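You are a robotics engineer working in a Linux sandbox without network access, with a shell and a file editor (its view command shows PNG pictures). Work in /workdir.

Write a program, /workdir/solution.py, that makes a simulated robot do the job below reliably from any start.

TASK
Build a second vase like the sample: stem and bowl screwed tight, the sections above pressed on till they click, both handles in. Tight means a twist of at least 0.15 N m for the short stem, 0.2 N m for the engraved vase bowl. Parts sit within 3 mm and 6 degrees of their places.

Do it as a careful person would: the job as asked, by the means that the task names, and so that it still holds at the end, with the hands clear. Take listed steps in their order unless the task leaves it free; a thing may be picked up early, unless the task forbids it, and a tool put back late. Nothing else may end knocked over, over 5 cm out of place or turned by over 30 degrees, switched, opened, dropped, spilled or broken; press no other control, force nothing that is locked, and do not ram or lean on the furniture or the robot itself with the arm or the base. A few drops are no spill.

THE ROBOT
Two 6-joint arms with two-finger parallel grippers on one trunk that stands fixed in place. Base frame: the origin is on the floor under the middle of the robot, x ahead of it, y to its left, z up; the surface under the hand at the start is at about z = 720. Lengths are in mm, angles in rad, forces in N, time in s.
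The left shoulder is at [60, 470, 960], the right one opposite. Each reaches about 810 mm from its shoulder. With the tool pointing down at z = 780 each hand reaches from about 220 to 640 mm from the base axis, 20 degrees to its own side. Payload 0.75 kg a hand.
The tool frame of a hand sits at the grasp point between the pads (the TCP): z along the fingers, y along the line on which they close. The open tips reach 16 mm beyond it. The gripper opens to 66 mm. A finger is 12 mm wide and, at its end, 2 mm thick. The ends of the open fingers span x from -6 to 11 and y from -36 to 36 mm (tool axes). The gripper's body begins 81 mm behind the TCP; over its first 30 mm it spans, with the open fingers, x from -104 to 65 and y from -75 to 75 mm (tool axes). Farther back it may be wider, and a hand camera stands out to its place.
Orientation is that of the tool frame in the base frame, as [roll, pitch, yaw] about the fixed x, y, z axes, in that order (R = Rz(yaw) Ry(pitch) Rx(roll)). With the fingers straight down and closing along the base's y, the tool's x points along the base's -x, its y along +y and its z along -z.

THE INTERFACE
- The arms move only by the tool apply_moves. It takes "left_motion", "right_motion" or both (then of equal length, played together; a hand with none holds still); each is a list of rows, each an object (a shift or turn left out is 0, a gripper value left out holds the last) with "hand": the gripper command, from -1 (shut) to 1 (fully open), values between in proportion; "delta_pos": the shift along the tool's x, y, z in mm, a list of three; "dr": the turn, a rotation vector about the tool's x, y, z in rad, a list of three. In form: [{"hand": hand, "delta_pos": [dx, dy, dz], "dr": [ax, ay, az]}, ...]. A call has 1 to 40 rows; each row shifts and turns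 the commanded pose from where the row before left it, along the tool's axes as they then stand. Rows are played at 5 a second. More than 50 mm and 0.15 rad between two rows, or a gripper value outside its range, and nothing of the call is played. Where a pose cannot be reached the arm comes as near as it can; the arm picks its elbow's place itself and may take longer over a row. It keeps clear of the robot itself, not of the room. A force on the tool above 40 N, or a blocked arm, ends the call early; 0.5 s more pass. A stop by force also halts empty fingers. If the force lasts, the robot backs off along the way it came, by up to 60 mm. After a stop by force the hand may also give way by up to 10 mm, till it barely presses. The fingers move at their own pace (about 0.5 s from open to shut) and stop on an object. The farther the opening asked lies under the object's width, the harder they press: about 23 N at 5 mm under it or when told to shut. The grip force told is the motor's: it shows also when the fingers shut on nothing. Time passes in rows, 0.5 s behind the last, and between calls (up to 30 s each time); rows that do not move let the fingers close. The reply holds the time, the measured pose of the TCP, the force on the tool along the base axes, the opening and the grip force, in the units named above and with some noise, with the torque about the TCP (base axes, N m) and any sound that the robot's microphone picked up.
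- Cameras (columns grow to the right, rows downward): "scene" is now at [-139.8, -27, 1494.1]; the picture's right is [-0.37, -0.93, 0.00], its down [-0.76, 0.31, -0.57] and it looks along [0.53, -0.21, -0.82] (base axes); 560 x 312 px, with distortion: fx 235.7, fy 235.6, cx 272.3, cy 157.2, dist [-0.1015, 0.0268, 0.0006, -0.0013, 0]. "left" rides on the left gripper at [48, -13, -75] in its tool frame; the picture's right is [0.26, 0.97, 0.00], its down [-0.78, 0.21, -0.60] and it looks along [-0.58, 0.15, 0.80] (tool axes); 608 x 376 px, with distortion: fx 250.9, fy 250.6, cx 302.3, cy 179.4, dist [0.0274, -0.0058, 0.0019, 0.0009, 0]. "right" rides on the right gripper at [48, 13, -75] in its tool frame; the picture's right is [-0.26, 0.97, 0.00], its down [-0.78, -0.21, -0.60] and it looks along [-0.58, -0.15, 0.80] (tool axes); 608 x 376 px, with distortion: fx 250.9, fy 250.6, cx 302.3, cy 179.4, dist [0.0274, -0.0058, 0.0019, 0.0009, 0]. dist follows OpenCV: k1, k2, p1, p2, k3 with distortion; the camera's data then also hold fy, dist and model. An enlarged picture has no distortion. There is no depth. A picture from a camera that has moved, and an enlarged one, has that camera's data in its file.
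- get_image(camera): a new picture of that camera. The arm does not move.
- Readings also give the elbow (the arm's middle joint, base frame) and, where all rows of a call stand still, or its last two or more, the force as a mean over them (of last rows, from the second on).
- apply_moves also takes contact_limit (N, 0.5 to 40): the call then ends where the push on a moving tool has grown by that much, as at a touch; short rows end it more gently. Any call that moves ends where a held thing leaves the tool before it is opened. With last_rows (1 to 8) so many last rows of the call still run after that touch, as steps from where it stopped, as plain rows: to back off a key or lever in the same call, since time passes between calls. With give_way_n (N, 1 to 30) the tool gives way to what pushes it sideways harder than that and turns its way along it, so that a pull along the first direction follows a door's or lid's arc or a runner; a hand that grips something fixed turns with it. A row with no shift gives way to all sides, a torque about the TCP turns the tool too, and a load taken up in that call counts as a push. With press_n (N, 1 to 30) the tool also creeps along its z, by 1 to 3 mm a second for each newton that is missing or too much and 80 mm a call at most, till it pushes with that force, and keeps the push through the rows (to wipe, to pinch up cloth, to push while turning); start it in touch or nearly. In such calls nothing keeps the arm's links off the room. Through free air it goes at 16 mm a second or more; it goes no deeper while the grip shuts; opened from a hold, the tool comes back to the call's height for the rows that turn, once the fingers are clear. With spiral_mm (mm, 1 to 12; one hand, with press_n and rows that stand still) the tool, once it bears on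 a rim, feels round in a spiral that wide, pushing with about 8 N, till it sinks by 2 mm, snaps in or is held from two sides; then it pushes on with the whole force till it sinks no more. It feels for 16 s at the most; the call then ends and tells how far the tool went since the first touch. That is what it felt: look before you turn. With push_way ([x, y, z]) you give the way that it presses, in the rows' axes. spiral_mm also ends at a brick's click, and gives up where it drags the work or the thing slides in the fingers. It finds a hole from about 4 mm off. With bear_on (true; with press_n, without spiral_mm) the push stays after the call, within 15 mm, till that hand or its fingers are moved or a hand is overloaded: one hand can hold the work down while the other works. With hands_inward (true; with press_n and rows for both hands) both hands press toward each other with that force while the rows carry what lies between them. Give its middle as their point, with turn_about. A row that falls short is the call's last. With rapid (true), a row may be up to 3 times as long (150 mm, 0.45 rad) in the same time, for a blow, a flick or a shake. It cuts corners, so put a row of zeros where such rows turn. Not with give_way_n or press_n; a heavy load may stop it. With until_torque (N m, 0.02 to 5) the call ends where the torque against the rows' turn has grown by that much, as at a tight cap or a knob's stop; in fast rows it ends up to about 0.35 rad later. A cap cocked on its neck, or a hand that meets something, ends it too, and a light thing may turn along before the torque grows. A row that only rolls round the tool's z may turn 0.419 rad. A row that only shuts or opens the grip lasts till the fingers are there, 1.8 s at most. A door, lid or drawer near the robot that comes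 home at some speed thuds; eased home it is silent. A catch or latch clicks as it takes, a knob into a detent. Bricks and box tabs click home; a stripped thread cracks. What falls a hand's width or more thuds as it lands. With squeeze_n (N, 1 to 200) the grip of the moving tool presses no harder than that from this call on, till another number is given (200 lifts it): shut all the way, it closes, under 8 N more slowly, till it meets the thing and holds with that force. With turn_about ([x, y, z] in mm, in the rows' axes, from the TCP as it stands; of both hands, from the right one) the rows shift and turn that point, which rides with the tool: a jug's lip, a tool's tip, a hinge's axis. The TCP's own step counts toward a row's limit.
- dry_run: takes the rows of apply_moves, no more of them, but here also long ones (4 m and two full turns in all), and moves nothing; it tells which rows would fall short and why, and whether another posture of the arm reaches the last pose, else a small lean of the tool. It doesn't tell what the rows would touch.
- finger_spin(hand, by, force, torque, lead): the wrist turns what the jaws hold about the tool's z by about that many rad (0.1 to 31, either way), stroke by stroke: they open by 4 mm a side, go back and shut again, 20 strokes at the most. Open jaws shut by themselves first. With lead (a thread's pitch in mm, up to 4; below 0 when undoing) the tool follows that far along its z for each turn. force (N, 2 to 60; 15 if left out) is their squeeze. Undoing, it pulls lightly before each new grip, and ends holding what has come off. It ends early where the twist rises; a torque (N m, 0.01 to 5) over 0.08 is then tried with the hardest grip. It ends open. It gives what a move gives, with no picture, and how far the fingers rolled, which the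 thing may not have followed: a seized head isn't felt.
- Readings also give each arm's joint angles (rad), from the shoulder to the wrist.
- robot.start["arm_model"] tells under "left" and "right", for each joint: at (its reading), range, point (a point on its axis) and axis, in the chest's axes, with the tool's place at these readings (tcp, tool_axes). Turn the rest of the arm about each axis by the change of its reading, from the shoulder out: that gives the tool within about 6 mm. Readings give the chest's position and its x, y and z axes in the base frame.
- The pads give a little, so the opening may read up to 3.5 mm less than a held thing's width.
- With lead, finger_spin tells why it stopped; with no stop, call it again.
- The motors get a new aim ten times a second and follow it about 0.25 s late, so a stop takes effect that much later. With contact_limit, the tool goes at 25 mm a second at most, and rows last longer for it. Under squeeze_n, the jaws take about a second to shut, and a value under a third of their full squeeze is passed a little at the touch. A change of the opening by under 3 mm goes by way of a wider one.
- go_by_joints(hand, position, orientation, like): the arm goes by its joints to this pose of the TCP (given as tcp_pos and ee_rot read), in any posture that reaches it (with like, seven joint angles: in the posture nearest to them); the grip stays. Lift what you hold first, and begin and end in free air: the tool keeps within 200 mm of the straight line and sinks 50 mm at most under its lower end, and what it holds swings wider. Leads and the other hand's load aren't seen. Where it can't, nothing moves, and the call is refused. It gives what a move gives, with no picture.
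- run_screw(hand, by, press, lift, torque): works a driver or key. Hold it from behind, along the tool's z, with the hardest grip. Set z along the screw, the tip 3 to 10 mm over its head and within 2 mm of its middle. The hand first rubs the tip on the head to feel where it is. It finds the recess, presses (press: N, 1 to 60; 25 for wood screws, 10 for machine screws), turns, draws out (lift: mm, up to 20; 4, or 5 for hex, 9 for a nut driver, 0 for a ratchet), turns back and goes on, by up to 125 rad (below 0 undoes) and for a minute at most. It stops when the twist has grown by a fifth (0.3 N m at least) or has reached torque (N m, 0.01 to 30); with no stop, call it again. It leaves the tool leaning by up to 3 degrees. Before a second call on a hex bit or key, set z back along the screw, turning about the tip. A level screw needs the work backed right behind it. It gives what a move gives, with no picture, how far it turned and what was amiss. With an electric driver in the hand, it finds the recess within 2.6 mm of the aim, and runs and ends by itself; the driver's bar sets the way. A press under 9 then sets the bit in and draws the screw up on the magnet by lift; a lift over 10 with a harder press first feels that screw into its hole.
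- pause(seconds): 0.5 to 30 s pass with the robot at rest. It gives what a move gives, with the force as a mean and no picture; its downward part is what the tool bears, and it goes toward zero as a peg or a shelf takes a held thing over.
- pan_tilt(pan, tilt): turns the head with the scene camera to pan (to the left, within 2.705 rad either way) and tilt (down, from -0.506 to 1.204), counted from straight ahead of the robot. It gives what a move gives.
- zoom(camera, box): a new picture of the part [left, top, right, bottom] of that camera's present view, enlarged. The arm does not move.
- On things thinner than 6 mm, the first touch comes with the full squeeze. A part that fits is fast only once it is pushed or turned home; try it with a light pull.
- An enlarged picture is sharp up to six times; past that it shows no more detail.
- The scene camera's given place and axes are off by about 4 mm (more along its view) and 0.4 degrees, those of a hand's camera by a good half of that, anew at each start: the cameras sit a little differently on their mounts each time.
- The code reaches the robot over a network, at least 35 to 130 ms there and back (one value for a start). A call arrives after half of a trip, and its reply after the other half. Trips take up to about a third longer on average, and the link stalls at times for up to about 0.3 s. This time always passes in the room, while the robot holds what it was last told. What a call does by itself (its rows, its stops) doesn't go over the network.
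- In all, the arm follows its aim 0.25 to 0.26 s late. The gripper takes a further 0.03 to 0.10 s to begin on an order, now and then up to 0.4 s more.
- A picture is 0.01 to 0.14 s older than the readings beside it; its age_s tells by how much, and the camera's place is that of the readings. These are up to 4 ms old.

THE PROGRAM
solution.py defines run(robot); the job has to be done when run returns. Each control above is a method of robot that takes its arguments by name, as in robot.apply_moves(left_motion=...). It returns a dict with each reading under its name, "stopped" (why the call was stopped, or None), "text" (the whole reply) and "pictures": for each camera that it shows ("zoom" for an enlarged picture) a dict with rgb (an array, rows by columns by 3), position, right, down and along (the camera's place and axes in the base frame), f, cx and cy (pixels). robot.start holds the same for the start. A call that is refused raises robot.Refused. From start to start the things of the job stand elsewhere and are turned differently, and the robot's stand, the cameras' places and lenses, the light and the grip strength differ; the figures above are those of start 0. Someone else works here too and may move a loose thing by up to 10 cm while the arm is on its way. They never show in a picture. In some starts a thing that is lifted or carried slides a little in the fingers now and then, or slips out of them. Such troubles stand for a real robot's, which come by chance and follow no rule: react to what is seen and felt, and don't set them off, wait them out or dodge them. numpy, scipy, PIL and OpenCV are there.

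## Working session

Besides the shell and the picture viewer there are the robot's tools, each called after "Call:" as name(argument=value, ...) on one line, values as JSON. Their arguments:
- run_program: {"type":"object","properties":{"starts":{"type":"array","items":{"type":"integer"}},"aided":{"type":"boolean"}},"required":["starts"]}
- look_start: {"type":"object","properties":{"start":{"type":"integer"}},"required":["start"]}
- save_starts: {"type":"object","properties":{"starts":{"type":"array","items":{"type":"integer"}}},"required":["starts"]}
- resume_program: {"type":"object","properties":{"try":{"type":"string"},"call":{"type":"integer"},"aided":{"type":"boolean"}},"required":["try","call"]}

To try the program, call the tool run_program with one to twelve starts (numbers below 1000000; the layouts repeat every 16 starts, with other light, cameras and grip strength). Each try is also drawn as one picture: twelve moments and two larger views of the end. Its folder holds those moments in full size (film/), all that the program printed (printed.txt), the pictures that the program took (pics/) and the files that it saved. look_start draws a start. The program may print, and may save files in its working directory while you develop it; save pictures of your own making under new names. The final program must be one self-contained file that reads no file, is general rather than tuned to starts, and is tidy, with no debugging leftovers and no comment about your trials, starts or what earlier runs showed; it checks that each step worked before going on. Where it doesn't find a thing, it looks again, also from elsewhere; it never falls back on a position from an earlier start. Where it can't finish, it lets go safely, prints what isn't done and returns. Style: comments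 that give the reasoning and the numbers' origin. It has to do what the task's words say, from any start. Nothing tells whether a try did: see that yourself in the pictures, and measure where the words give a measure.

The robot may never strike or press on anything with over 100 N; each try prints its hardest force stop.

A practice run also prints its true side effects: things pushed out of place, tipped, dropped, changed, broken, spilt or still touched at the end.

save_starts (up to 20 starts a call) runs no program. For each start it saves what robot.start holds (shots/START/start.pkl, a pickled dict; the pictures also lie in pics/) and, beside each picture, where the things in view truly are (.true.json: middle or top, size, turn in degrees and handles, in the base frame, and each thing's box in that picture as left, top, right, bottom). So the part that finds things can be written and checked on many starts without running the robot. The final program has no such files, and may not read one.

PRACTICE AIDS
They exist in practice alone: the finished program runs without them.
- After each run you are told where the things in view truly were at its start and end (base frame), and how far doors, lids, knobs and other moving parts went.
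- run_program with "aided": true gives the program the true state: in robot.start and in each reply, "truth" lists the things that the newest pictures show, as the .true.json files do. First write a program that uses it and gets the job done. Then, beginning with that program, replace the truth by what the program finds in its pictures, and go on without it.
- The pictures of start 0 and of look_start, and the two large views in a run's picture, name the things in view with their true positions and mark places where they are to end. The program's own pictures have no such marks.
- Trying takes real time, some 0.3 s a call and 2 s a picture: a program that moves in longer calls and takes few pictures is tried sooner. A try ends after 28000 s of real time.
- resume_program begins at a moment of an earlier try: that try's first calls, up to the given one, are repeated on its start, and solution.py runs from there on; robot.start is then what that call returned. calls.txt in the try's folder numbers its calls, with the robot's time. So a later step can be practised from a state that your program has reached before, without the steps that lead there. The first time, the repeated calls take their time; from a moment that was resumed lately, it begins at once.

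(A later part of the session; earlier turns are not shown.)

View /workdir/pics/m.png

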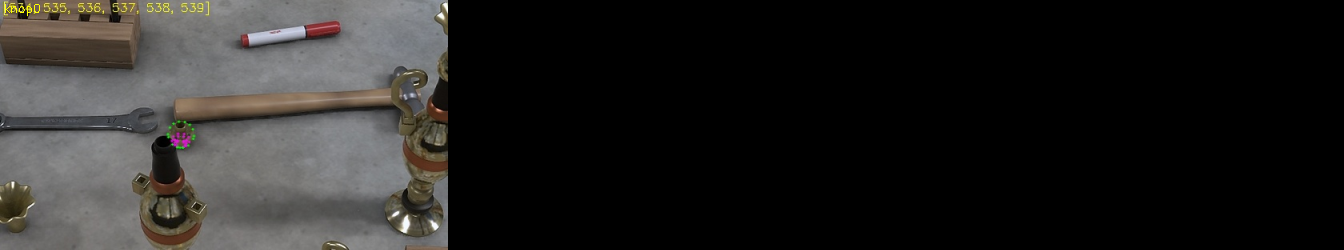

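```bash
cd /workdir; ls; ls runs | tail -15; wc -l src/*.py; cat dev/build.sh
```

```text
__pycache__
dev
pics
runs
shots
solution.py
src
start0
033_start42
034_start0
035_start1
036_start48
036_start49
036_start50
036_start51
036_start52
036_start53
036_start54
036_start55
036_start56
036_start58
036_start61
036_start63
    97 src/a_geom.py
   222 src/b_shapes.py
    98 src/c_parts.py
   391 src/d_vision.py
   541 src/e_arm.py
   348 src/f_cell.py
   254 src/g_plan.py
   572 src/h_job.py
  2523 total
#!/bin/bash
# build.sh [extra files]: concatenates the sources and the given files into solution.py
cd /workdir; cat src/[a-z]_*.py "$@" > solution.py; python3 -m py_compile solution.py && wc -l solution.py
```

```bash
cd /workdir; cat src/h_job.py
```

```text
# ---------------------------------------------------------------- the job

# A thread: its pitch, how far above the seat it catches, the fingertips' height on the part (just over a ledge that
# takes the push) and their gap there, the twist asked, and the push for the last stroke. Only the foot's friction on
# the table holds against the twist, with about 0.016 N m for each newton of push.
Thread = collections.namedtuple('Thread', 'pitch catch tips gap twist push')
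THREADS = {'stem': Thread(1.25, 3.9, 23.0, 23.0, 0.15, 19), 'bowl': Thread(1.5, 4.6, 51.2, 52.0, 0.2, 26)}
STROKE = 5.4        # rad; the wrist rolls 3.05 either way


class Job(Planner):
    """The steps of the job. Each can be begun again after a trouble."""

    def __init__(self, robot):
        super().__init__(robot)
        self.site = None            # where the vase is to be built
        self.block_home = None      # where the handles' block stood, if it had to be moved

    # -- taking things and standing them down

    def holder(self, name):
        return next((arm for arm in self.arms.values() if name in self.things and arm.held is self.things[name]), None)

    def seize(self, name, grasp, source, place=np.eye(4)):
        """Looks at a thing from just above, and brings the open fingers down round it, or round its piece at a place."""
        arm, thing = grasp.arm, self.things[source]
        if arm.held is not None:
            raise Trouble(f'the {arm.hand} hand is not free')
        poses = approach(name, thing.pose @ place, grasp.tool)
        self.go(arm, poses[2], poses[:2], opening=grasp.grip.opening)
        middle = apply(thing.pose @ place, UP * PARTS[name].height / 2)
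        if not self.confirm(source, [self.look(arm.hand, middle, PARTS[name].bound + 14)]):
            raise Trouble(f'the {source} is not where it was')
        grip, over, _ = approach(name, thing.pose @ place, grasp.tool)
        if arm.settle(over, (PAD, 0, TIP), 1.0) > 2.5:
            raise Trouble(f'the hand does not come to rest over the {name}')
        arm.lower(arm.tool[2, 3] - grip[2, 3], 10, steer=0.25, lag=6.5)

    def take(self, name, grasp):
        self.seize(name, grasp, name)
        self.vacated += self.things[name].posts()
        grasp.arm.close_on(self.things[name], grasp.grip.gap)
        grasp.arm.rise(18)

    def regard(self, arm):
        """Finds anew how the load sits in the fingers: it may have slid, or swung about the line between the pads."""
        thing, fits = arm.held, [(0.45, arm.held.pose)]     # right fits match by over 0.65, wrong ones by about 0.4
        view = self.look(arm.hand, thing.middle, thing.shape.bound + 14)
        for angle in (0, 0.2, -0.2, 0.4, -0.4, 0.65, -0.65, 0.9, -0.9):
            guess = Thing(thing.pieces, twist(np.r_[0, 0, 0, arm.tool[:3, 1] * angle], apply(arm.tool, [PAD, 0, 10])) @ thing.pose)
            match, motion = track(view, guess.bodies(), guess.middle, 6)
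            fits.append((match - 0.05 * abs(angle), motion @ guess.pose))
            if match > 0.65:
                break
        arm.carry(max(fits, key=lambda pair: pair[0])[1])

    def release(self, arm):
        """Takes the load off the joints, opens the fingers and draws them back."""
        arm.press(0)
        arm.let_go(arm.gap + 20)
        arm.back_off()

    def put(self, name, goals):
        """Stands what a hand holds on the table, at the easiest of the goals."""
        arm, thing = self.holder(name), self.things[name]
        cost, goal = self.best_goal(name, arm, inverse(arm.hold), goals)
        if cost == math.inf:
            raise Trouble(f'there is no place for the {name}')
        T = goal @ inverse(arm.hold)
        self.go(arm, shifted(T, UP * 45), [T])
        self.regard(arm)
        arm.glide(shifted(goal @ inverse(arm.hold), UP * 3), 6)
        arm.touch_down()
        self.release(arm)
        thing.stand(TABLE)

    def move(self, name, goals):
        """Moves a thing to one of the goals. False if neither arm can."""
        if self.holder(name) is None:
            grasp = self.plan(name, self.grasps(name, self.things[name].pose, self.posts(name)), goals)
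            if grasp.arm is None:
                return False
            self.take(name, grasp)
        self.put(name, goals)
        return True

    def set_aside(self, name, reserved=()):
        if name == 'block' and self.block_home is None:
            self.block_home = self.things[name].pose
        self.retrieve(name)
        return self.move(name, self.resting_places(name, reserved))

    def make_room(self, name):
        """If no hand gets at a part, sets aside the neighbour that is in the way."""
        if self.holder(name) is not None or self.easiest(name, self.posts(name)) < math.inf:
            return
        place = self.things[name].place
        loose = [other for other in ORDER[1:] + ['block'] if other in self.things and other != name and not self.things[other].fallen]
        for other in sorted(loose, key=lambda other: norm(self.things[other].place - place))[:3]:
            if self.easiest(name, self.posts(name, other)) < math.inf and self.set_aside(other, [(*place[:2], 75, TABLE + 50)]):
                return
        raise Trouble(f'no hand gets at the {name}')

    def disagreement(self, taker, error, reach):
        """The motion that takes the other hand's idea of a pose to the taker's; `error` is a guess, good to `reach` mm.

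        The taker's camera shows the other hand and its load, but hardly how far away they are. That is told by
        where the other camera sees the taker's fingers.
        """
        giver = taker.other
        seen = Thing(giver.held.pieces + [(fingers(giver.gap), inverse(giver.hold))], error @ giver.held.pose)
        ahead = self.look(taker.hand, seen.middle, seen.shape.bound + 14 + reach)
        match, motion = track(ahead, seen.bodies(), seen.middle, reach)
        if match < 0.4:
            raise Trouble(f'the {taker.hand} camera does not show the other hand')
        back, fits = self.look(giver.hand, apply(inverse(motion @ error), taker.tool[:3, 3]), 50 + reach), []
        for depth in range(-reach, reach + 1, 5):
            guess = shifted(motion @ error, depth * unit(seen.middle - ahead.eye))
            mover, view = Mover(seen.middle, 3, 0.03), copy.copy(back)
            view.pose = guess @ back.pose
            bodies = Thing(seen.pieces, guess @ giver.held.pose).bodies(mover) + [Body(fingers(taker.gap), taker.tool)]
            counts = fit([(ahead, None), (view, mover)], bodies, (3, 2, 1.4, 1))
            fits.append((share(counts) - 0.001 * abs(depth), mover.motion @ guess))
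        return max(fits, key=lambda pair: pair[0])[1]

    def hand_over(self, name):
        """Passes a part that one hand holds from the side or the bottom to the other hand, which takes it from its top."""
        giver, grip = self.holder(name), GRIPS[name]
        taker, thing = giver.other, giver.held
        self.regard(giver)
        cost, T, tool = self.meeting(name, giver, giver.hold, giver.gap, *self.onward(name, taker))
        if cost == math.inf:
            raise Trouble(f'the hands cannot meet at the {name}')
        self.park(taker)
        self.go(giver, T)
        self.regard(giver)
        if not taker.travel(taker.reach(thing.pose @ tool @ frame([0, 0, -75])), self.posts(), opening=grip.opening):
            raise Trouble(f'the {taker.hand} arm finds no way')
        error = np.eye(4)
        for reach, back in ((20, 35), (10, 12), (5, 0)):
            error = self.disagreement(taker, error, reach)
            for _ in range(3):      # friction leaves the hand a millimetre or two off each time
                if norm((error @ thing.pose @ tool @ frame([0, 0, -back]) - taker.tool)[:3, 3]) > 1.5 + back / 6:
                    taker.glide(error @ thing.pose @ tool @ frame([0, 0, -back]), 4)
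        thing.pose = error @ thing.pose
        taker.close_on(Thing(thing.pieces, thing.pose), grip.gap)
        self.things[name] = taker.held
        giver.let_go(giver.gap + 20)
        giver.back_off(70)
        self.park(giver)
        self.regard(taker)

    def tip_up(self):
        """Takes the fallen foot by its stud and sets it on its rim, so steeply that it tips onto its base."""
        foot = self.vase
        places = sorted(self.free_places('foot', 25, self.posts('foot')), key=lambda P: norm(P - foot.place))[:60:4]
        if not self.move('foot', [(norm(P - foot.place) / 100 + tilt / 40, T @ resting(foot.shape, tilt, 0))
                                  for P in places for _, T in all_round(frame(P), 12) for tilt in (42, 53, 62)]):
            raise Trouble('the foot cannot be stood up')
        self.review()

    def retrieve(self, name):
        """If a part has fallen over, stands it up or gets it into a hand from its top."""
        arm = self.holder(name)
        if self.things[name].fallen if arm is None else arm.askew:
            self.make_room(name)
            if name == 'foot':
                return self.tip_up()
            if arm is None:
                self.take(name, self.pickup(name))
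            self.hand_over(name)

    def prepare(self):
        """Brings the foot to the building site, and sets aside what the growing vase would hide from the hands."""
        self.retrieve('foot')
        self.site = self.choose_site()
        for name in ORDER[1:]:
            if self.on_site(name, self.site):
                self.make_room(name)
                self.set_aside(name, self.tower(self.site, 'mouth'))
        if norm(self.site - self.vase.place) > 10:
            self.make_room('foot')
            if not self.move('foot', all_round(frame(self.site))):
                raise Trouble('the foot cannot be brought to its place')
        for count, name in enumerate(ORDER[2:], 2):
            posts, tower = self.posts(*ORDER[:count + 1]), self.tower(self.vase.place, name)
            if self.easiest(name, posts + tower) > self.easiest(name, posts) + 1.5:
                self.set_aside(name, tower)

    def fetch(self, name):
        """Takes a section so that it can be put on the vase; by way of a resting place if it would be awkward."""
        self.retrieve(name)
        arm = self.holder(name)
        if arm is not None:
            if self.best_goal(name, arm, inverse(arm.hold), self.seats(name))[0] < 2 * AWKWARD:
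                return
            self.set_aside(name)
        for relay in (True, False):
            self.make_room(name)
            grasp = self.plan(name, self.grasps(name, self.things[name].pose, self.posts(name)), self.seats(name))
            if grasp.cost < AWKWARD or not (relay and self.set_aside(name)):
                break
        if grasp.arm is None:
            raise Trouble(f'no hand can bring the {name}')
        self.take(name, grasp)

    # -- putting parts on the vase

    def observe(self, arm, joint, first=False):
        """Fits the vase and the part at a joint to pictures from the working hand and, from the side, the other one.

        The part is the hand's load, or else the top section. Both come out as the working hand sees them, so the
        error of its readings drops out. `joint` is a point on the vase. Returns the part's pose.
        """
        vase, P = self.vase, apply(self.vase.pose, joint)
        own, side = self.look(arm.hand, P + 12 * UP, 46), self.look(arm.other.hand, P + 15 * UP, 55)
        axis = apply(vase.pose, UP * joint[2])
        vase.pose = upright(vase.pose, axis)
        load = [] if arm.held is None else arm.held.bodies()
        hand, others = [Body(fingers(arm.gap), arm.tool)] + load, self.scenery('foot')
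        side.pose = shifted(side.pose, -drift(side, hand if first else hand + vase.bodies(), hand + vase.bodies() + others, P, 14))
        for view, reach in ((side, 10), (own, 7), (side, 4)) * first:
            vase.pose = shifted(vase.pose, drift(view, vase.bodies(), vase.bodies() + hand + others, P, reach))
        below = Mover(axis, 3 if first or not load else 0.7, (0.008, 0.008, 0.1 if first else 0.02))
        bodies = vase.bodies(below)
        part = load[0] if load else max(bodies, key=lambda body: body.pose[2, 3])
        part.mover = Mover(apply(arm.tool, [PAD, 0, 10]), 2, 0.04) if load else Mover(part.pose[:3, 3], 3, (0.01, 0.01, 0.1))
        scene = bodies + hand + others
        counts = fit([(own, None), (side, Mover(P, 3, 0.008))], scene, (3.5, 2.5, 1.5, 1, 0.7, 0.5))
        if min(share(counts[:len(bodies)]), share(counts[scene.index(part)])) < 0.5:
            raise Trouble('the pictures do not show the vase and its part where they should be')
        vase.pose = below.motion @ vase.pose
        if load:
            arm.carry(part.mover.motion @ part.pose)
        return part.mover.motion @ part.pose

    def come_over(self, arm, T, then, joint):
        """Takes the hand to the pose T near the vase, and the other one to where it sees a joint and is not in the way."""
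        self.go(arm, T, then)
        if not self.watch(arm.other, apply(self.vase.pose, joint) + 15 * UP, arm.reach([T, *then])):
            raise Trouble(f'the {arm.other.hand} camera gets no view of the vase')

    def bias(self, arm):
        """How far beside a hole to aim. A leaning hand that is held up gives way toward its fingertips, so it aims short."""
        return (min(self.whim, 0.35) * self.random.normal(size=3) - 0.6 * arm.tool[:3, 2]) * [1, 1, 0]

    def insert(self, arm, goal, depth, rest, outward=0.0):
        """Lowers the hand's load to `rest` mm over its goal (a pose on the vase). It engages from `depth` mm up.

        outward: from how far beside the vase the load comes.
        """
        joint = goal[:3, 3] + UP * depth / 2

        def over(height, out=0.0):      # a handle leans outward as far as its socket lets it, away from the mouth
            return self.vase.pose @ goal @ frame([out, 0, height], rot([0, 0.03 * bool(outward), 0])) @ inverse(arm.hold)

        def error():
            return apply(inverse(self.vase.pose @ goal), arm.held.place)

        self.come_over(arm, over(depth + 22, outward), [over(depth + 12), over(0)], joint)
        self.regard(arm)
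        arm.glide(over(depth + 12, 0.4 * outward), 6)
        self.observe(arm, joint, first=True)
        goal = shifted(goal, self.bias(arm) @ self.vase.pose[:3, :3])
        within = 0.45 if outward else 0.7       # a peg has 0.45 mm of play a side; chamfers lead a section in from 1.2 mm
        for _ in range(5):
            arm.settle(over(depth + 2.2), arm.hold[:3, 3], 0.8 * within)
            self.observe(arm, joint)
            if norm(error()[:2]) < within and error()[2] > depth + 0.3:
                self.heard = ''
                return arm.lower(error()[2] - rest, 2.5)
        raise Trouble('the part does not come to rest over its place')

    def attach(self, arm, name, goal, highest):
        """Checks that the load has come down on its goal, and leaves it there as a piece of the vase."""
< truncated lines 278-287 >
...(name).shape, goal @ frame(UP * found[2, 3] * (name in THREADS), rot(UP * turn))))
        self.release(arm)

    def click(self, arm):
        """Presses the load down harder and harder. Sections snap in at 9 to 12 N; one step more closes the joint."""
        for force in range(6, 24, 3):
            clicked = 'snap' in self.heard
            arm.press(force)
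            if clicked:
                return

    def add(self, name):
        """Puts a section on the vase: the bead lies loose, threads are set on their first turn, the rest is clicked home."""
        if self.piece(name) is not None:
            return
        if name == 'bead' and self.holder(name) is None and norm(self.site - self.vase.place) > 25:
            self.prepare()      # someone has moved the foot
        self.fetch(name)
        arm = self.holder(name)
        goal = inverse(self.vase.pose) @ self.best_goal(name, arm, inverse(arm.hold), self.seats(name))[1]
        depth = max(place[2, 3] + shape.height for shape, place in self.vase.pieces) - SEATS[name]
        if name == 'bead' or name in THREADS:
            rest = THREADS[name].catch if name in THREADS else 0.0
            self.insert(arm, goal, depth, rest - 0.5)
            return self.attach(arm, name, goal, rest + 1.5)
        self.insert(arm, goal, depth, 1.5)
        self.click(arm)
        self.attach(arm, name, goal, 2.0 if 'snap' in self.heard else 0.4)

    def grip_top(self, name, tips, gap, roll, squeeze=FULL):
        """Grips the top section from above with the left hand, the wrist rolled to an angle. Returns its height over its seat."""
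        arm, joint, pose = self.left, UP * SEATS[name], self.vase.pose @ self.piece(name)

        def over(height, turn=roll):
            P = apply(pose, UP * (tips + height))
            towards = heading(P - arm.chain.shoulder)
            if name == 'mouth':     # the pads go between the petals; on their crests they slide off
                turn += wrap(towards - turn - heading(pose[:3, 0]) - math.pi / 8, math.pi / 4)
            return facing(P, towards, 0, turn) @ frame([-PAD, 0, -TIP])

        first = norm(arm.tool[:3, 3] - over(10)[:3, 3]) > 15
        if first:
            arm.let_go(gap + 20)
            self.come_over(arm, over(30), [over(0, roll * part) for part in (1, 0.5, 0, -0.5, -1)], joint)
            arm.glide(over(16))
        else:
            arm.roll(roll - rotvec(over(0, 0)[:3, :3].T @ arm.tool[:3, :3])[2])
        pose = self.observe(arm, joint, first)
        arm.settle(over(7), (PAD, 0, TIP), 0.8)
        arm.lower(arm.tool[2, 3] - over(0)[2, 3], 8)
        height = apply(inverse(self.vase.pose), pose[:3, 3])[2] - SEATS[name]
        self.vase.pose = shifted(self.vase.pose, pose[:3, 3] - apply(self.vase.pose, joint + UP * height))
        arm.close_on(self.vase, gap, squeeze)
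        return height

    def leave_top(self, level):
        """Lets go of the vase, which stands on the table at a level, and lifts the fingers off the top section's grip."""
        self.left.press(0)
        self.left.let_go(self.left.gap + 20)
        self.vase.stand(level)
        self.left.rise(10)

    def screw(self, name):
        """Screws a section down, stroke by stroke, till the wrist feels the twist that the task asks."""
        arm, thread, idle = self.left, THREADS[name], []
        for stroke in range(9):
            height = self.grip_top(name, thread.tips, thread.gap, -STROKE / 2)
            level, last, twists = self.vase.place[2], stroke >= 3, []        # both threads run for just over three turns
            # The wrist's own friction and the running thread show in the reading too.
            wanted = 1.15 * thread.twist + np.clip(np.median(idle or [0.1]), 0.06, 0.14)
            arm.press(thread.push + 3 * min(stroke - 3, 3) if last else 12, 4)
            count = 6 if last else 3
            while len(twists) < count and not (len(twists) > 1 and last and min(twists[-2:]) > wanted - 0.02
                                               and np.mean(twists[-2:]) > wanted):
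                arm.orbit(STROKE / count, thread.pitch * STROKE / count / (2 * math.pi))
                twists.append(arm.torque[2])
            idle += twists * (not last)
            tight = last and np.mean(twists[-2:]) > wanted
            self.leave_top(level)
            height = np.clip(height, 0, thread.catch) - thread.pitch * STROKE / (2 * math.pi)
            self.piece(name)[2, 3] = SEATS[name] + (0 if tight else max(height, 0))
            if tight and height < 1.0:
                return arm.rise(30)
        raise Trouble(f'the {name} does not get tight')

    def lug_error(self):
        """How far the vase is turned from where it is thought to be, by its lugs and handles as the right camera sees them."""
        vase, P = self.vase, apply(self.vase.pose, UP * (SEATS['shoulder'] + 35))
        view = self.look('right', P, 70)
        view.pose = shifted(view.pose, -drift(view, vase.bodies(), vase.bodies(), P, 12))
        fits = []
        for angle in np.arange(-15, 16) * 0.2:
            mover, bodies = Mover(P, 2, (0.01, 0.01, 0.1)), []
            for shape, place in vase.pieces:
                bodies.append(Body(shape, vase.pose @ frame(R=rot(UP * angle)) @ place, mover, shape.fold in (1, 2)))
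            fits.append((share(fit([(view, None)], bodies, (3, 1.5, 1))) - 0.01 * abs(angle), angle + mover.x[5]))
        return max(fits)[1]

    def turn_vase(self, angle):
        """Turns the vase by its mouth; clockwise, so that the foot's friction tightens the threads.

        The grip is light, so that the mouth can tilt in it: a firm one may lever a click joint open.
        """
        arm, grip = self.left, GRIPS['mouth']
        self.grip_top('mouth', grip.height - grip.depth, grip.gap, -angle / 2, squeeze=7)
        level, self.heard = self.vase.place[2], ''
        arm.orbit(angle)
        if 'pop' in self.heard:     # the top has turned alone: its petals are set right, and it is clicked home again
            arm.orbit(-wrap(self.lug_error(), math.pi / 4))
            arm.close_on(self.vase, grip.gap)
            self.click(arm)
        self.leave_top(level)
        arm.rise(20)
        self.vase.pose = self.vase.pose @ frame(R=rot(UP * self.lug_error()))

    def free_socket(self, arm):
        """The free socket that needs the least clockwise turn of the vase to face an arm, and that turn."""
        choices = []
        for socket in self.empty('foot'):
            angle = heading((self.vase.pose @ socket)[:3, 0]) - heading(arm.chain.shoulder - self.vase.place)
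            choices.append((socket, (angle + 0.4) % (2 * math.pi) - 0.4))
        return min(choices, key=lambda choice: choice[1])

    def add_handle(self, count):
        """Stands a handle in a free socket, which is first turned toward the arm that will bring it."""
        if sum(shape is HANDLE for shape, _ in self.vase.pieces) == count:
            return
        if self.holder('handle') is None:
            if 'handle' in self.things:
                self.make_room('handle')
            grasp = self.pickup('handle') if 'handle' in self.things else None
            for _ in range(3):
                socket, angle = self.free_socket(self.right if grasp is None else grasp.arm.other)
                if angle > 0.3:
                    self.turn_vase(min(angle, STROKE - 1))
            if grasp is None:
                self.fetch_handle([(0.0, self.vase.pose @ socket)])
            else:
                self.take('handle', grasp)
        self.retrieve('handle')
        arm = self.holder('handle')
        socket = self.free_socket(arm)[0]
        self.insert(arm, socket, PEG, 0.3, outward=45)
        self.attach(arm, 'handle', socket, 2.0)

    def fetch_handle(self, goals):
        """Takes the handle that is easiest to get at from the block, which is moved first if the hand has no room."""
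        for may_move in (True, False):
            block, choices = self.things['block'], []
            for piece in block.pieces[1:] if self.holder('block') is None else []:
                rest = Thing([other for other in block.pieces if other is not piece], block.pose)
                grasps = self.grasps('handle', block.pose @ piece[1], self.posts('block') + rest.posts())
                choices.append((self.plan('handle', grasps, goals), piece))
            grasp, piece = min(choices, key=lambda choice: choice[0].cost, default=(NO_GRASP, None))
            if grasp.arm is not None:
                return self.draw_handle(grasp, piece)
            if not (may_move and self.set_aside('block')):
                break
        raise Trouble('the hand gets at no handle')

    def draw_handle(self, grasp, piece):
        """Draws a handle out of the block, and checks that the light block does not hang on its peg.

        A peg that leans toward the block's near end locks in its hole under the block's weight. One that leans
        toward the block's middle frees itself as the near end lifts, so the hand leans it that way.
        """
        arm, block, side = grasp.arm, self.things['block'], np.sign(piece[1][0, 3])

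        def leaning(angle):
            return piece[1] @ frame(R=rot([side * angle, 0, 0]))

        self.seize('handle', grasp, 'block', leaning(0.04))
        arm.close_on(Thing([(HANDLE, np.eye(4))], block.pose @ leaning(0.04)), grasp.grip.gap)
        pieces = block.pieces
        block.pieces, self.things['handle'] = [other for other in pieces if other is not piece], arm.held
        for angle in (0.09, 0.13, 0.04):
            arm.rise(PEG + 9, 3)
            view, others = self.look(arm.hand, block.middle, BLOCK.bound + 14), self.scenery('block') + arm.held.bodies(drawn=False)
            stays, hangs = (pin_down([view], Thing(block.pieces, shifted(block.pose, UP * height)), others) for height in (0, PEG + 9))
            if stays > max(hangs, 0.15):
                return
            # Set down again with more lean, the block stands on its far edge, 78 mm from the peg.
            arm.glide(shifted(block.pose @ leaning(angle) @ inverse(arm.hold), UP * 78 * max(angle - 0.07, 0)), 3)
        self.release(arm)
        block.pieces = pieces
        del self.things['handle']
        raise Trouble('the block comes up with the handle')

    def return_block(self):
        home = self.block_home
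        if home is not None:
            goals = [(math.hypot(x, y) / 5, shifted(home, [x, y, 0])) for x in range(-16, 17, 8) for y in range(-16, 17, 8)]
            if not self.move('block', goals):
                raise Trouble('the block cannot be put back')
            self.block_home = None

    def inspect(self):
        """With the hands clear, checks from the head that every piece of the vase shows in its place."""
        for arm in self.arms.values():
            self.park(arm)
        vase = self.vase
        view = self.look('scene', vase.place + UP * 145, 150)
        if not self.confirm('foot', [view]):
            raise Trouble('the vase is not where it was built')

    # -- troubles

    def withdraw(self, arm):
        """Lifts a load off what it is at. A handle at the vase would meet the mouth, so it goes outward once its peg is free."""
        out = (arm.held.place - self.vase.place) * [1, 1, 0] if 'foot' in self.things else None
        if arm.held.shape is HANDLE and out is not None and norm(out) < 65:
            arm.rise(max(TABLE + SEATS['shoulder'] + LUG[2] + 8 - arm.held.place[2], 1))
            arm.retreat((75 - norm(out)) * unit(out))
        else:
            arm.rise(22)

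    def disengage(self):
        """Frees the hands from what they were at. Loads that do not stand on the table stay in the fingers."""
        for arm in sorted(self.arms.values(), key=lambda arm: arm.held is not None):
            thing = arm.held
            standing = thing is not None and not arm.askew and thing.place[2] < TABLE + 6
            if standing or thing is None and arm.shut:
                arm.let_go(arm.gap + 20)
            if standing:
                thing.stand(TABLE)
            with contextlib.suppress(Trouble):
                if arm.held is None and arm.clearance(arm.q, self.posts()) < 20:
                    arm.back_off()
                elif arm.held is not None and arm.room(arm.q, self.posts()) < 10:
                    self.withdraw(arm)

    def recover(self, keep):
        """Frees the hands and looks at the whole table again.

        keep: loads with which the step goes on without that look. Others are stood down; a handle cannot stand.
        """
        self.disengage()
        load = next((name for name in self.things if self.holder(name) is not None), None)
        if load is None or load not in (*keep, 'handle') and self.set_aside(load):
            self.review()

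    def persist(self, step, *arguments):
        """Does a step; after a trouble it looks again and tries anew, each time a little differently."""
        for attempt in range(9):
            self.whim = 0.25 * max(attempt - 1, 0)
            try:
                if attempt:
                    self.recover(keep=arguments if attempt % 3 else ())
                return step(*arguments)
            except (Trouble, self.robot.Refused) as trouble:
                print(f'Trouble: {trouble}')
        raise Trouble('it fails again and again')

    def lay_down(self, name):
        """Lowers a load onto the nearest free spot of the table, just as it is held, and lets go."""
        if self.holder(name) is not None:
            thing, R = self.things[name], self.things[name].pose[:3, :3]
            self.put(name, [(norm(P - thing.place) / 100, frame(P - UP * thing.shape.lowest(R), R))
                            for P in self.free_places(name, 22, self.posts(name))])

    def give_up(self):
        """Puts down what the hands still hold and takes them out of the way."""
        for action, *arguments in [(self.disengage,), *((self.lay_down, name) for name in self.things),
                                   *((self.park, arm) for arm in self.arms.values())]:
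            with contextlib.suppress(Trouble, self.robot.Refused):
                action(*arguments)

    def steps(self):
        steps = [('find the kit', self.survey), ('prepare the site', self.prepare)]
        for name in ORDER[1:]:
            steps += [(f'put on the {name}', self.add, name)] + [(f'screw the {name} tight', self.screw, name)] * (name in THREADS)
        return steps + [('put in the first handle', self.add_handle, 1), ('put in the second handle', self.add_handle, 2),
                        ('put the block back', self.return_block), ('check the vase', self.inspect)]


def run(robot):
    job = Job(robot)
    steps = job.steps()
    for k, (_, *step) in enumerate(steps):
        try:
            job.persist(*step)
        except Trouble:
            job.give_up()
            print('Not done: ' + '; '.join(what for what, *_ in steps[k:]))
            return
    print('The vase is built.')
```

```bash
cd /workdir; cat src/f_cell.py; sed -n 275,290p src/h_job.py
```

```text
# ---------------------------------------------------------------- the cell

WALL = 1e5      # a post this wide is a straight wall


class Cell:
    """The robot with its cameras, and what is known of the things on the table."""

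    def __init__(self, robot):
        self.robot, self.arms, self.heard = robot, {}, ''
        self.lenses = {name: View(picture) for name, picture in robot.start['pictures'].items()}
        self.greys = {}                 # the table's colour in each camera
        self.head_error = np.eye(4)     # takes the head camera's told pose to its true one
        self.things = {}                # name: Thing. The new vase is the foot with more and more pieces.
        self.missing = dict(KIT)        # name: pieces, of what has yet to be found
        self.outline = None             # the convex hull of the kit, once it has been surveyed
        self.vacated = []               # posts of parts that have been taken away: there is table
        self.random = np.random.default_rng(0)
        self.whim = 0.0                 # chance added to costs after a failure, so that another way is tried
        for hand in ('left', 'right'):
            self.arms[hand] = Arm(self, hand)
        self.left, self.right = self.arms.values()

    def call(self, name, **options):
        reply = getattr(self.robot, name)(**options)
        if 'left_tcp_pos' in reply:
            for arm in self.arms.values():
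                arm.take(reply)
        self.heard += ''.join(line for line in reply['text'].splitlines() if 'heard' in line)
        return reply

    def look(self, camera, at=None, span=30.0):
        """A picture; with `at`, enlarged so that it reaches about `span` mm above and below that point."""
        lens, arm = self.lenses[camera], self.arms.get(camera)
        if arm is not None:
            lens.pose = arm.tool @ arm.mount
        if at is None:
            picture = self.call('get_image', camera=camera)['pictures'][camera]
        else:
            half = np.clip(span * lens.scale(at) / lens.size[1], 1 / 12, 1 / 2) * lens.size
            middle = np.clip(lens.project(at), half, lens.size - half)
            corners = [int(round(v)) for v in (*(middle - half), *(middle + half))]
            picture = self.call('zoom', camera=camera, box=corners)['pictures']['zoom']
        if camera not in self.greys:    # each camera's first picture shows mostly table at its top
            self.greys[camera] = np.median(np.float32(picture['rgb'])[:120].reshape(-1, 3), axis=0)
        view = View(picture, None, self.greys[camera])
        view.pose = lens.pose = self.head_error @ view.pose if arm is None else lens.pose
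        if arm is not None:
            view.fingers = [Body(fingers(arm.gap), inverse(arm.mount))]
        return view

    # -- what stands where

    @property
    def vase(self):
        return self.things['foot']

    def piece(self, name):
        """A section's pose in the vase's frame; None if it isn't on yet."""
        return next((place for shape, place in self.vase.pieces if shape is SHAPES[name]), None)

    def empty(self, name):
        """The places for handles in the block or on the vase that have none."""
        if name == 'foot' and self.piece('shoulder') is None:
            return []
        places = [self.piece('shoulder') @ socket for socket in SOCKETS] if name == 'foot' else [place for _, place in KIT[name][1:]]
        taken = [place for shape, place in self.things[name].pieces if shape is HANDLE]
        return [place for place in places if all(norm((place - other)[:3, 3]) > 20 for other in taken)]

    def standing(self, *but):
        return [thing for name, thing in self.things.items()
                if name not in but and all(thing is not arm.held for arm in self.arms.values())]

    def scenery(self, *but):
        return [body for thing in self.standing(*but) for body in thing.bodies(drawn=False)]

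    def posts(self, *but):
        """What the arms keep clear of: the things, the robot's plate, and the unknown tools behind the kit.

        The posts of sign and block are too wide by 5 to 8 mm, which is used up when a step has failed before.
        """
        back = max((thing.place[0] for thing in self.things.values()), default=WALL) + 170
        if any(self.things[name].perched for name in but if name in self.things and self.things[name] in self.standing()):
            but += ('foot',)
        return [(PLATE_EDGE - WALL, 0, WALL, PLATE_TOP), (back + WALL, 0, WALL, TABLE + 150)] + [
            (x, y, radius - min(12 * self.whim, 8) * (thing.shape in (SIGN, BLOCK) and top < TABLE + 40), top)
            for thing in self.standing(*but) for x, y, radius, top in thing.posts()]

    @property
    def floor(self):
        """Hands stay above low clutter, and above anything that has not been found."""
        return TABLE + max([30] + [place[2, 3] + shape.height for pieces in self.missing.values() for shape, place in pieces])

    @property
    def complete(self):
        return set(self.missing) <= {'sign'}

    def among_kit(self, P):
        return (self.outline.equations @ [*P[:2], 1] < 0).all()

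    def searched(self, P):
        """Whether a place is in reach, and not farther behind the kit than a thing is moved or rolls."""
        back = WALL if self.outline is None else self.outline.max_bound[0] + 110
        return PLATE_EDGE < P[0] < back and min(norm((P - arm.chain.shoulder)[:2]) for arm in self.arms.values()) < 780

    def miss(self, thing):
        """Notes that a thing has to be found again."""
        for name in [name for name, other in self.things.items() if other is thing]:
            self.missing[name] = self.things.pop(name).pieces

    # -- going places

    def nearer(self, P):
        return min(self.arms.values(), key=lambda arm: norm(P - arm.chain.shoulder))

    def park(self, arm):
        """Takes the arm up and to its own side, out of the head's view of the table."""
        side = np.sign(arm.chain.shoulder[1])
        q = arm.reach(facing([280, 500 * side, 1080], 0.13 * side, 0.1))
        return np.abs(q - arm.q).max() < 0.05 or arm.travel(q, self.posts())

    def go(self, arm, T, then=(), **options):
        """Takes the tool to the pose T. The other arm gives way if it stands there or at the poses that follow."""
        postures = arm.reach([T, *then])
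        busy = postures if arm.held is None else np.vstack([postures, arm.between(arm.q, postures[0])])     # loads make no detours
        if arm.apart(busy, arm.other.q).min() < 10 or not arm.travel(postures[0], self.posts(), **options):
            if not (self.park(arm.other) and arm.travel(postures[0], self.posts(), **options)):
                raise Trouble(f'the {arm.hand} arm finds no way')

    def visit(self, arm, targets, turn=None, lean=None, screens=(), eyes=()):
        """Takes the hand to where its camera sees the most of some points on the table. False if there is no such place.

        screens: bodies that may hide the points. eyes: earlier places of the camera, from which this one has to differ.
        """
        choices, posts, screens = [], self.posts(), [Body(PLATE, np.eye(4)), *screens]
        for _ in range(90 + 100 * len(eyes)):
            P = self.random.choice(targets) + self.random.normal(0, 90, 3)
            P[2] = self.floor + self.random.uniform(100, 190)
            T = facing(P, heading(P - arm.chain.shoulder), self.random.uniform(-0.2, 0.7) if lean is None else lean,
                       self.random.uniform(-2.5, 2.5) if turn is None else turn)
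            eye = apply(T, arm.mount[:3, 3])
            seen = unit(targets - eye) @ T[:3, :3] @ unit(vec(-0.4, 0, 0.9)) > 0.92
            if seen.any() and all(norm(swing(eye - targets[0], other - targets[0])) > 0.6 for other in eyes):
                q = arm.postures(T)
                if q[2] < 2.4 and arm.clearance(q, posts) > 45:
                    choices.append((np.sum((seen & ~hidden(targets, eye, screens)) / np.linalg.norm(targets - eye, axis=1)), q))
        choices.sort(key=lambda choice: -choice[0])
        return any(worth > 0 and arm.travel(q, posts, opening=OPEN) for worth, q in choices[:3])

    def watch(self, arm, P, busy):
        """Puts the arm's camera where it sees P from the side, clear of the other arm's postures `busy`."""
        posts, scenery = self.posts(), self.scenery('foot') + [Body(PLATE, np.eye(4))]
        ray = unit(vec(-0.42, 0.1 * np.sign(arm.chain.shoulder[1]), 0.9))     # passes between the open fingers
        points = P + np.array([(x, y, z) for x, y in ((15, 0), (-15, 0), (0, 15), (0, -15)) for z in (-15, 0, 15)])

        def cost(q):
            if np.isnan(q[0]) or arm.room(q, posts, OPEN) < 15 or arm.apart(q, busy) < 25:
                return math.inf
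            T = arm.tool_at(q)
            eye = apply(T, arm.mount[:3, 3])
            askew = norm(swing(P - eye, T[:3, :3] @ ray))
            return norm(P - eye) / 100 + 2 * abs(unit(eye - P)[2] - 0.15) + 4 * hidden(points, eye, scenery).mean() + 15 * askew ** 2

        choices = []
        for aside, slope, far in itertools.product((0, -0.2, 0.2, -0.4, 0.4), (0.15, 0.3, 0.45, 0.6), (240, 270, 300, 340, 390)):
            T = facing([0, 0, 0], heading(P - arm.chain.shoulder) + aside, math.pi / 2 - slope - 0.44)
            q = arm.postures(shifted(T, P - apply(T, arm.mount[:3, 3] + far * ray)))
            choices.append((cost(q) + 0.5 * abs(aside), q))
        choices.sort(key=lambda choice: choice[0])
        if choices[0][0] < math.inf and cost(arm.q) < choices[0][0] + 0.5:
            return True
        return any(price < math.inf and arm.apart(q, arm.other.q) > 10 and arm.travel(q, posts, opening=OPEN)
                   for price, q in choices[:6])

    # -- finding things

    def overview(self):
        """Enlarged pictures from the head, of all the table that the arms can reach."""
        for arm in self.arms.values():
            self.park(arm)
        return [self.look('scene', vec(x, y, TABLE + 20), 150) for y in (380, 60, -260) for x in (330, 560)]

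    def seek(self, views, near=None):
        """Looks for the missing things in some views; with `near`, in close-ups of that place."""
        allowed = self.searched if near is None else lambda P: norm((P - near)[:2]) < 60
        for name, thing in search(views, self.missing, self.standing(), allowed, self.outline is not None, near is not None).items():
            self.things[name] = thing
            del self.missing[name]

    def seek_on_top(self, views):
        """Looks for a lost part on the vase, or for a lost handle in a hole or socket."""
        for name in [name for name in self.missing if name in PARTS and {'foot', 'block'} <= set(self.things)]:
            places = [(owner, place) for owner in ('block', 'foot') for place in self.empty(owner)] if name == 'handle' else \
                [('foot', frame(UP * (SEATS[name] + 4)))] if ORDER.index(name) == len(self.vase.pieces) else []
            for owner, place in places:
                thing, others = Thing(self.missing[name], self.things[owner].pose @ place), self.scenery()
                view = best_view(views, thing, others)
                slide_onto(view, thing, others, 5)
                if pin_down([view], thing, others) > enough(thing):
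                    if name == 'handle':
                        self.things[owner].pieces.append((HANDLE, place))
                    else:
                        self.things[name] = thing
                    del self.missing[name]
                    break

    def confirm(self, name, views):
        """Fits a thing anew in the view that shows it best. If it is not there, it is missing from now on."""
        thing, others = self.things[name], self.scenery(name)
        if not (thing.tilted or thing.perched):
            thing.stand(TABLE)
        view = best_view(views, thing, others)
        slide_onto(view, thing, others, 9)
        if pin_down([view], thing, others) < 0.5 * enough(thing):
            self.miss(thing)
        return name in self.things

    def tour(self, views):
        """Looks for what is missing with the hands' cameras, first where the given views could not see."""
        points = np.array([(x, y, TABLE + 10) for x in range(200, 760, 40) for y in range(-480, 680, 40)], float)
        points = points[[self.searched(P) for P in points]]
        seen = np.any([view.shows(points) & ~hidden(points, view.eye, self.scenery() + view.screens) for view in views], axis=0)
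        middle = np.mean([thing.place for thing in self.things.values()] or points, axis=0)
        points = points[np.argsort(np.linalg.norm(points - middle, axis=1) - 400 * ~seen)]
        for _ in range(16):
            arm = self.nearer(points[0])
            near = np.linalg.norm(points - points[0], axis=1) < 70
            self.park(arm.other)
            if self.visit(arm, points[near]):
                view = self.look(arm.hand)
                self.seek([view])
                if self.complete:
                    return
                near = view.shows(points, 40) & (view.depth(points) < 330) & ~hidden(points, view.eye, self.scenery() + view.screens)
            points = points[1:][~near[1:]]
            if len(points) == 0:
                break
        raise Trouble('cannot find: ' + ', '.join(self.missing))

    def examine(self, name):
        """Finds a part anew from close by and from three sides, which show whether it stands or how it lies."""
        thing, views = self.things[name], []
        arm = self.nearer(thing.middle)
        self.park(arm.other)
        for _ in range(3):
            if self.visit(arm, thing.middle[None], screens=self.scenery(name), eyes=[view.eye for view in views]):
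                views.append(self.look(arm.hand, thing.middle, 75))
        if views:
            self.miss(thing)
            self.seek(views, thing.middle)

    def review(self):
        """Checks from the head that everything stands where it is thought to, and finds what doesn't."""
        views = self.overview()
        for name, thing in list(self.things.items()):
            others = self.scenery(name)
            if thing.tilted and not thing.perched:
                self.miss(thing)
            elif exposure(best_view(views, thing, others), thing, others)[1] > 0.8:
                self.confirm(name, views)
        for find in (self.seek, self.seek_on_top, self.tour):
            lost = [name for name, pieces in self.missing.items() if len(pieces) == 1 and pieces[0][0] in RESTS]
            find(views)
            for name in lost:
                if name in self.things and not self.things[name].perched:
                    self.examine(name)
            if self.complete:
                return
        raise Trouble('cannot find: ' + ', '.join(self.missing))

    def survey(self):
        """Finds everything, and where the hands and their cameras truly are."""
        for arm in self.arms.values():
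            arm.resync()
        self.call('pan_tilt', pan=0.05, tilt=0.9)
        self.lenses['scene'] = View(self.call('get_image', camera='scene')['pictures']['scene'])
        views = self.overview()
        self.seek(views)
        if len(self.things) < 4:
            raise Trouble('the head does not see the kit')
        views += self.calibrate(views)
        self.seek(views)
        if not self.complete:
            self.tour(views)
        self.outline = ConvexHull([thing.place[:2] for thing in self.things.values()])

    # -- calibration

    def find_mount(self, arm, view):
        """The camera's place on the hand, from where it sees the open fingers."""
        view.pose, view.fingers = arm.first_mount, []
        # Here the world is the tool frame; the plate of the base frame lies far outside the picture.
        fit([(view, Mover(view.eye, 2.5, 0.003))], [Body(fingers(arm.gap), np.eye(4))], (5, 4, 3, 2, 1.5, 1, 0.7))
        arm.mount = arm.first_mount = view.pose
        view.pose, view.fingers = arm.tool @ arm.mount, [Body(fingers(arm.gap), inverse(arm.mount))]

    def resect(self, view, reaches):
        """Fits a camera's pose to the things. Returns its covariance, or None if too few edges agree."""
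        camera = Mover(view.eye, 10, 0.05)
        counts = fit([(view, camera)], [body for thing in self.standing() for body in thing.bodies()], reaches)
        return camera.cov if share(counts) > 0.4 and counts[:, 1].sum() > 80 else None

    def sight(self, arm, view):
        """Finds the hand camera's true pose in a view; the readings may be off by several degrees."""
        bodies, expected, best = [body for thing in self.standing() for body in thing.bodies()], view.pose, (-1, None)
        for roll in np.radians(np.arange(-8, 9, 2) if not arm.sightings else (-2, 0, 2)):
            view.pose = expected @ frame(R=rot([0, 0, roll]))
            shift, score = best_shift(view, bodies, bodies, 39 if len(arm.sightings) < 3 else 19)
            if score > best[0]:
                best = score, view.pose @ frame(R=rot([shift[1] / 280, -shift[0] / 280, 0]))
        view.pose = best[1]
        return self.resect(view, (10, 7, 5, 3, 2, 1.5))

    def calibrate(self, overview):
        """Sights the things from postures that differ in every joint, then fits things and cameras together."""
        places, shots = np.array([thing.place + 10 * UP for thing in self.standing('sign')]), []
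        for arm in self.arms.values():
            for k, (turn, lean) in enumerate(((0, 0.1), (1.2, 0.0), (-1.2, 0.3), (0, 0.5), (0.6, -0.1), (-0.6, 0.1)) * 2):
                if len(arm.sightings) < 6 and self.visit(arm, places, turn, lean):
                    view = self.look(arm.hand)
                    if not arm.sightings:
                        self.find_mount(arm, view)
                    cov = self.sight(arm, view)
                    if cov is not None:
                        shots.append((arm, arm.q, view))
                        arm.sightings.append((arm.q, view.pose, cov))
                        arm.learn()
            if len(arm.sightings) < 3:
                raise Trouble(f'the {arm.hand} camera does not recognise the kit')
            self.park(arm)
        head = Mover(overview[0].eye, 6, 0.01)
        movers = {thing: Mover(thing.middle, (8, 8, 0.01), (0, 0, 0.1)) for thing in self.standing()}
        fit([(view, head) for view in overview] + [(view, Mover(view.eye, 10, 0.05)) for _, _, view in shots],
            [body for thing, mover in movers.items() for body in thing.bodies(mover)], (3, 2, 1.2))
        # So far the head alone has told where the robot stands among the things; the arms' readings are as good.
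        back = frame(-0.6 * (self.left.base + self.right.base) / 2 * [1, 1, 0])
        self.head_error = back @ head.motion
        for thing, mover in movers.items():
            thing.pose = back @ mover.motion @ thing.pose
        for view in overview + [view for _, _, view in shots]:
            view.pose = back @ view.pose
        for arm in self.arms.values():
            refitted = [(q, view, self.resect(view, (1.2,))) for whose, q, view in shots if whose is arm]
            arm.sightings = [(q, view.pose, cov) for q, view, cov in refitted if cov is not None]
            arm.learn()
        return [view for _, _, view in shots]

    def attach(self, arm, name, goal, highest):
        """Checks that the load has come down on its goal, and leaves it there as a piece of the vase."""
        try:
            self.observe(arm, goal[:3, 3])
        except Trouble:
            if 'snap' not in self.heard:
                raise
        found = inverse(self.vase.pose @ goal) @ arm.held.pose
        if found[2, 3] > highest or norm(swing(found[:3, 2], UP)) > 0.1:
            raise Trouble(f'the {name} stands {found[2, 3]:.1f} mm over its seat')
        turn = heading(found[:3, 0]) * (name != 'handle')
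        self.vase.pieces.append((self.things.pop(name).shape, goal @ frame(UP * found[2, 3] * (name in THREADS), rot(UP * turn))))
        self.release(arm)

    def click(self, arm):
```

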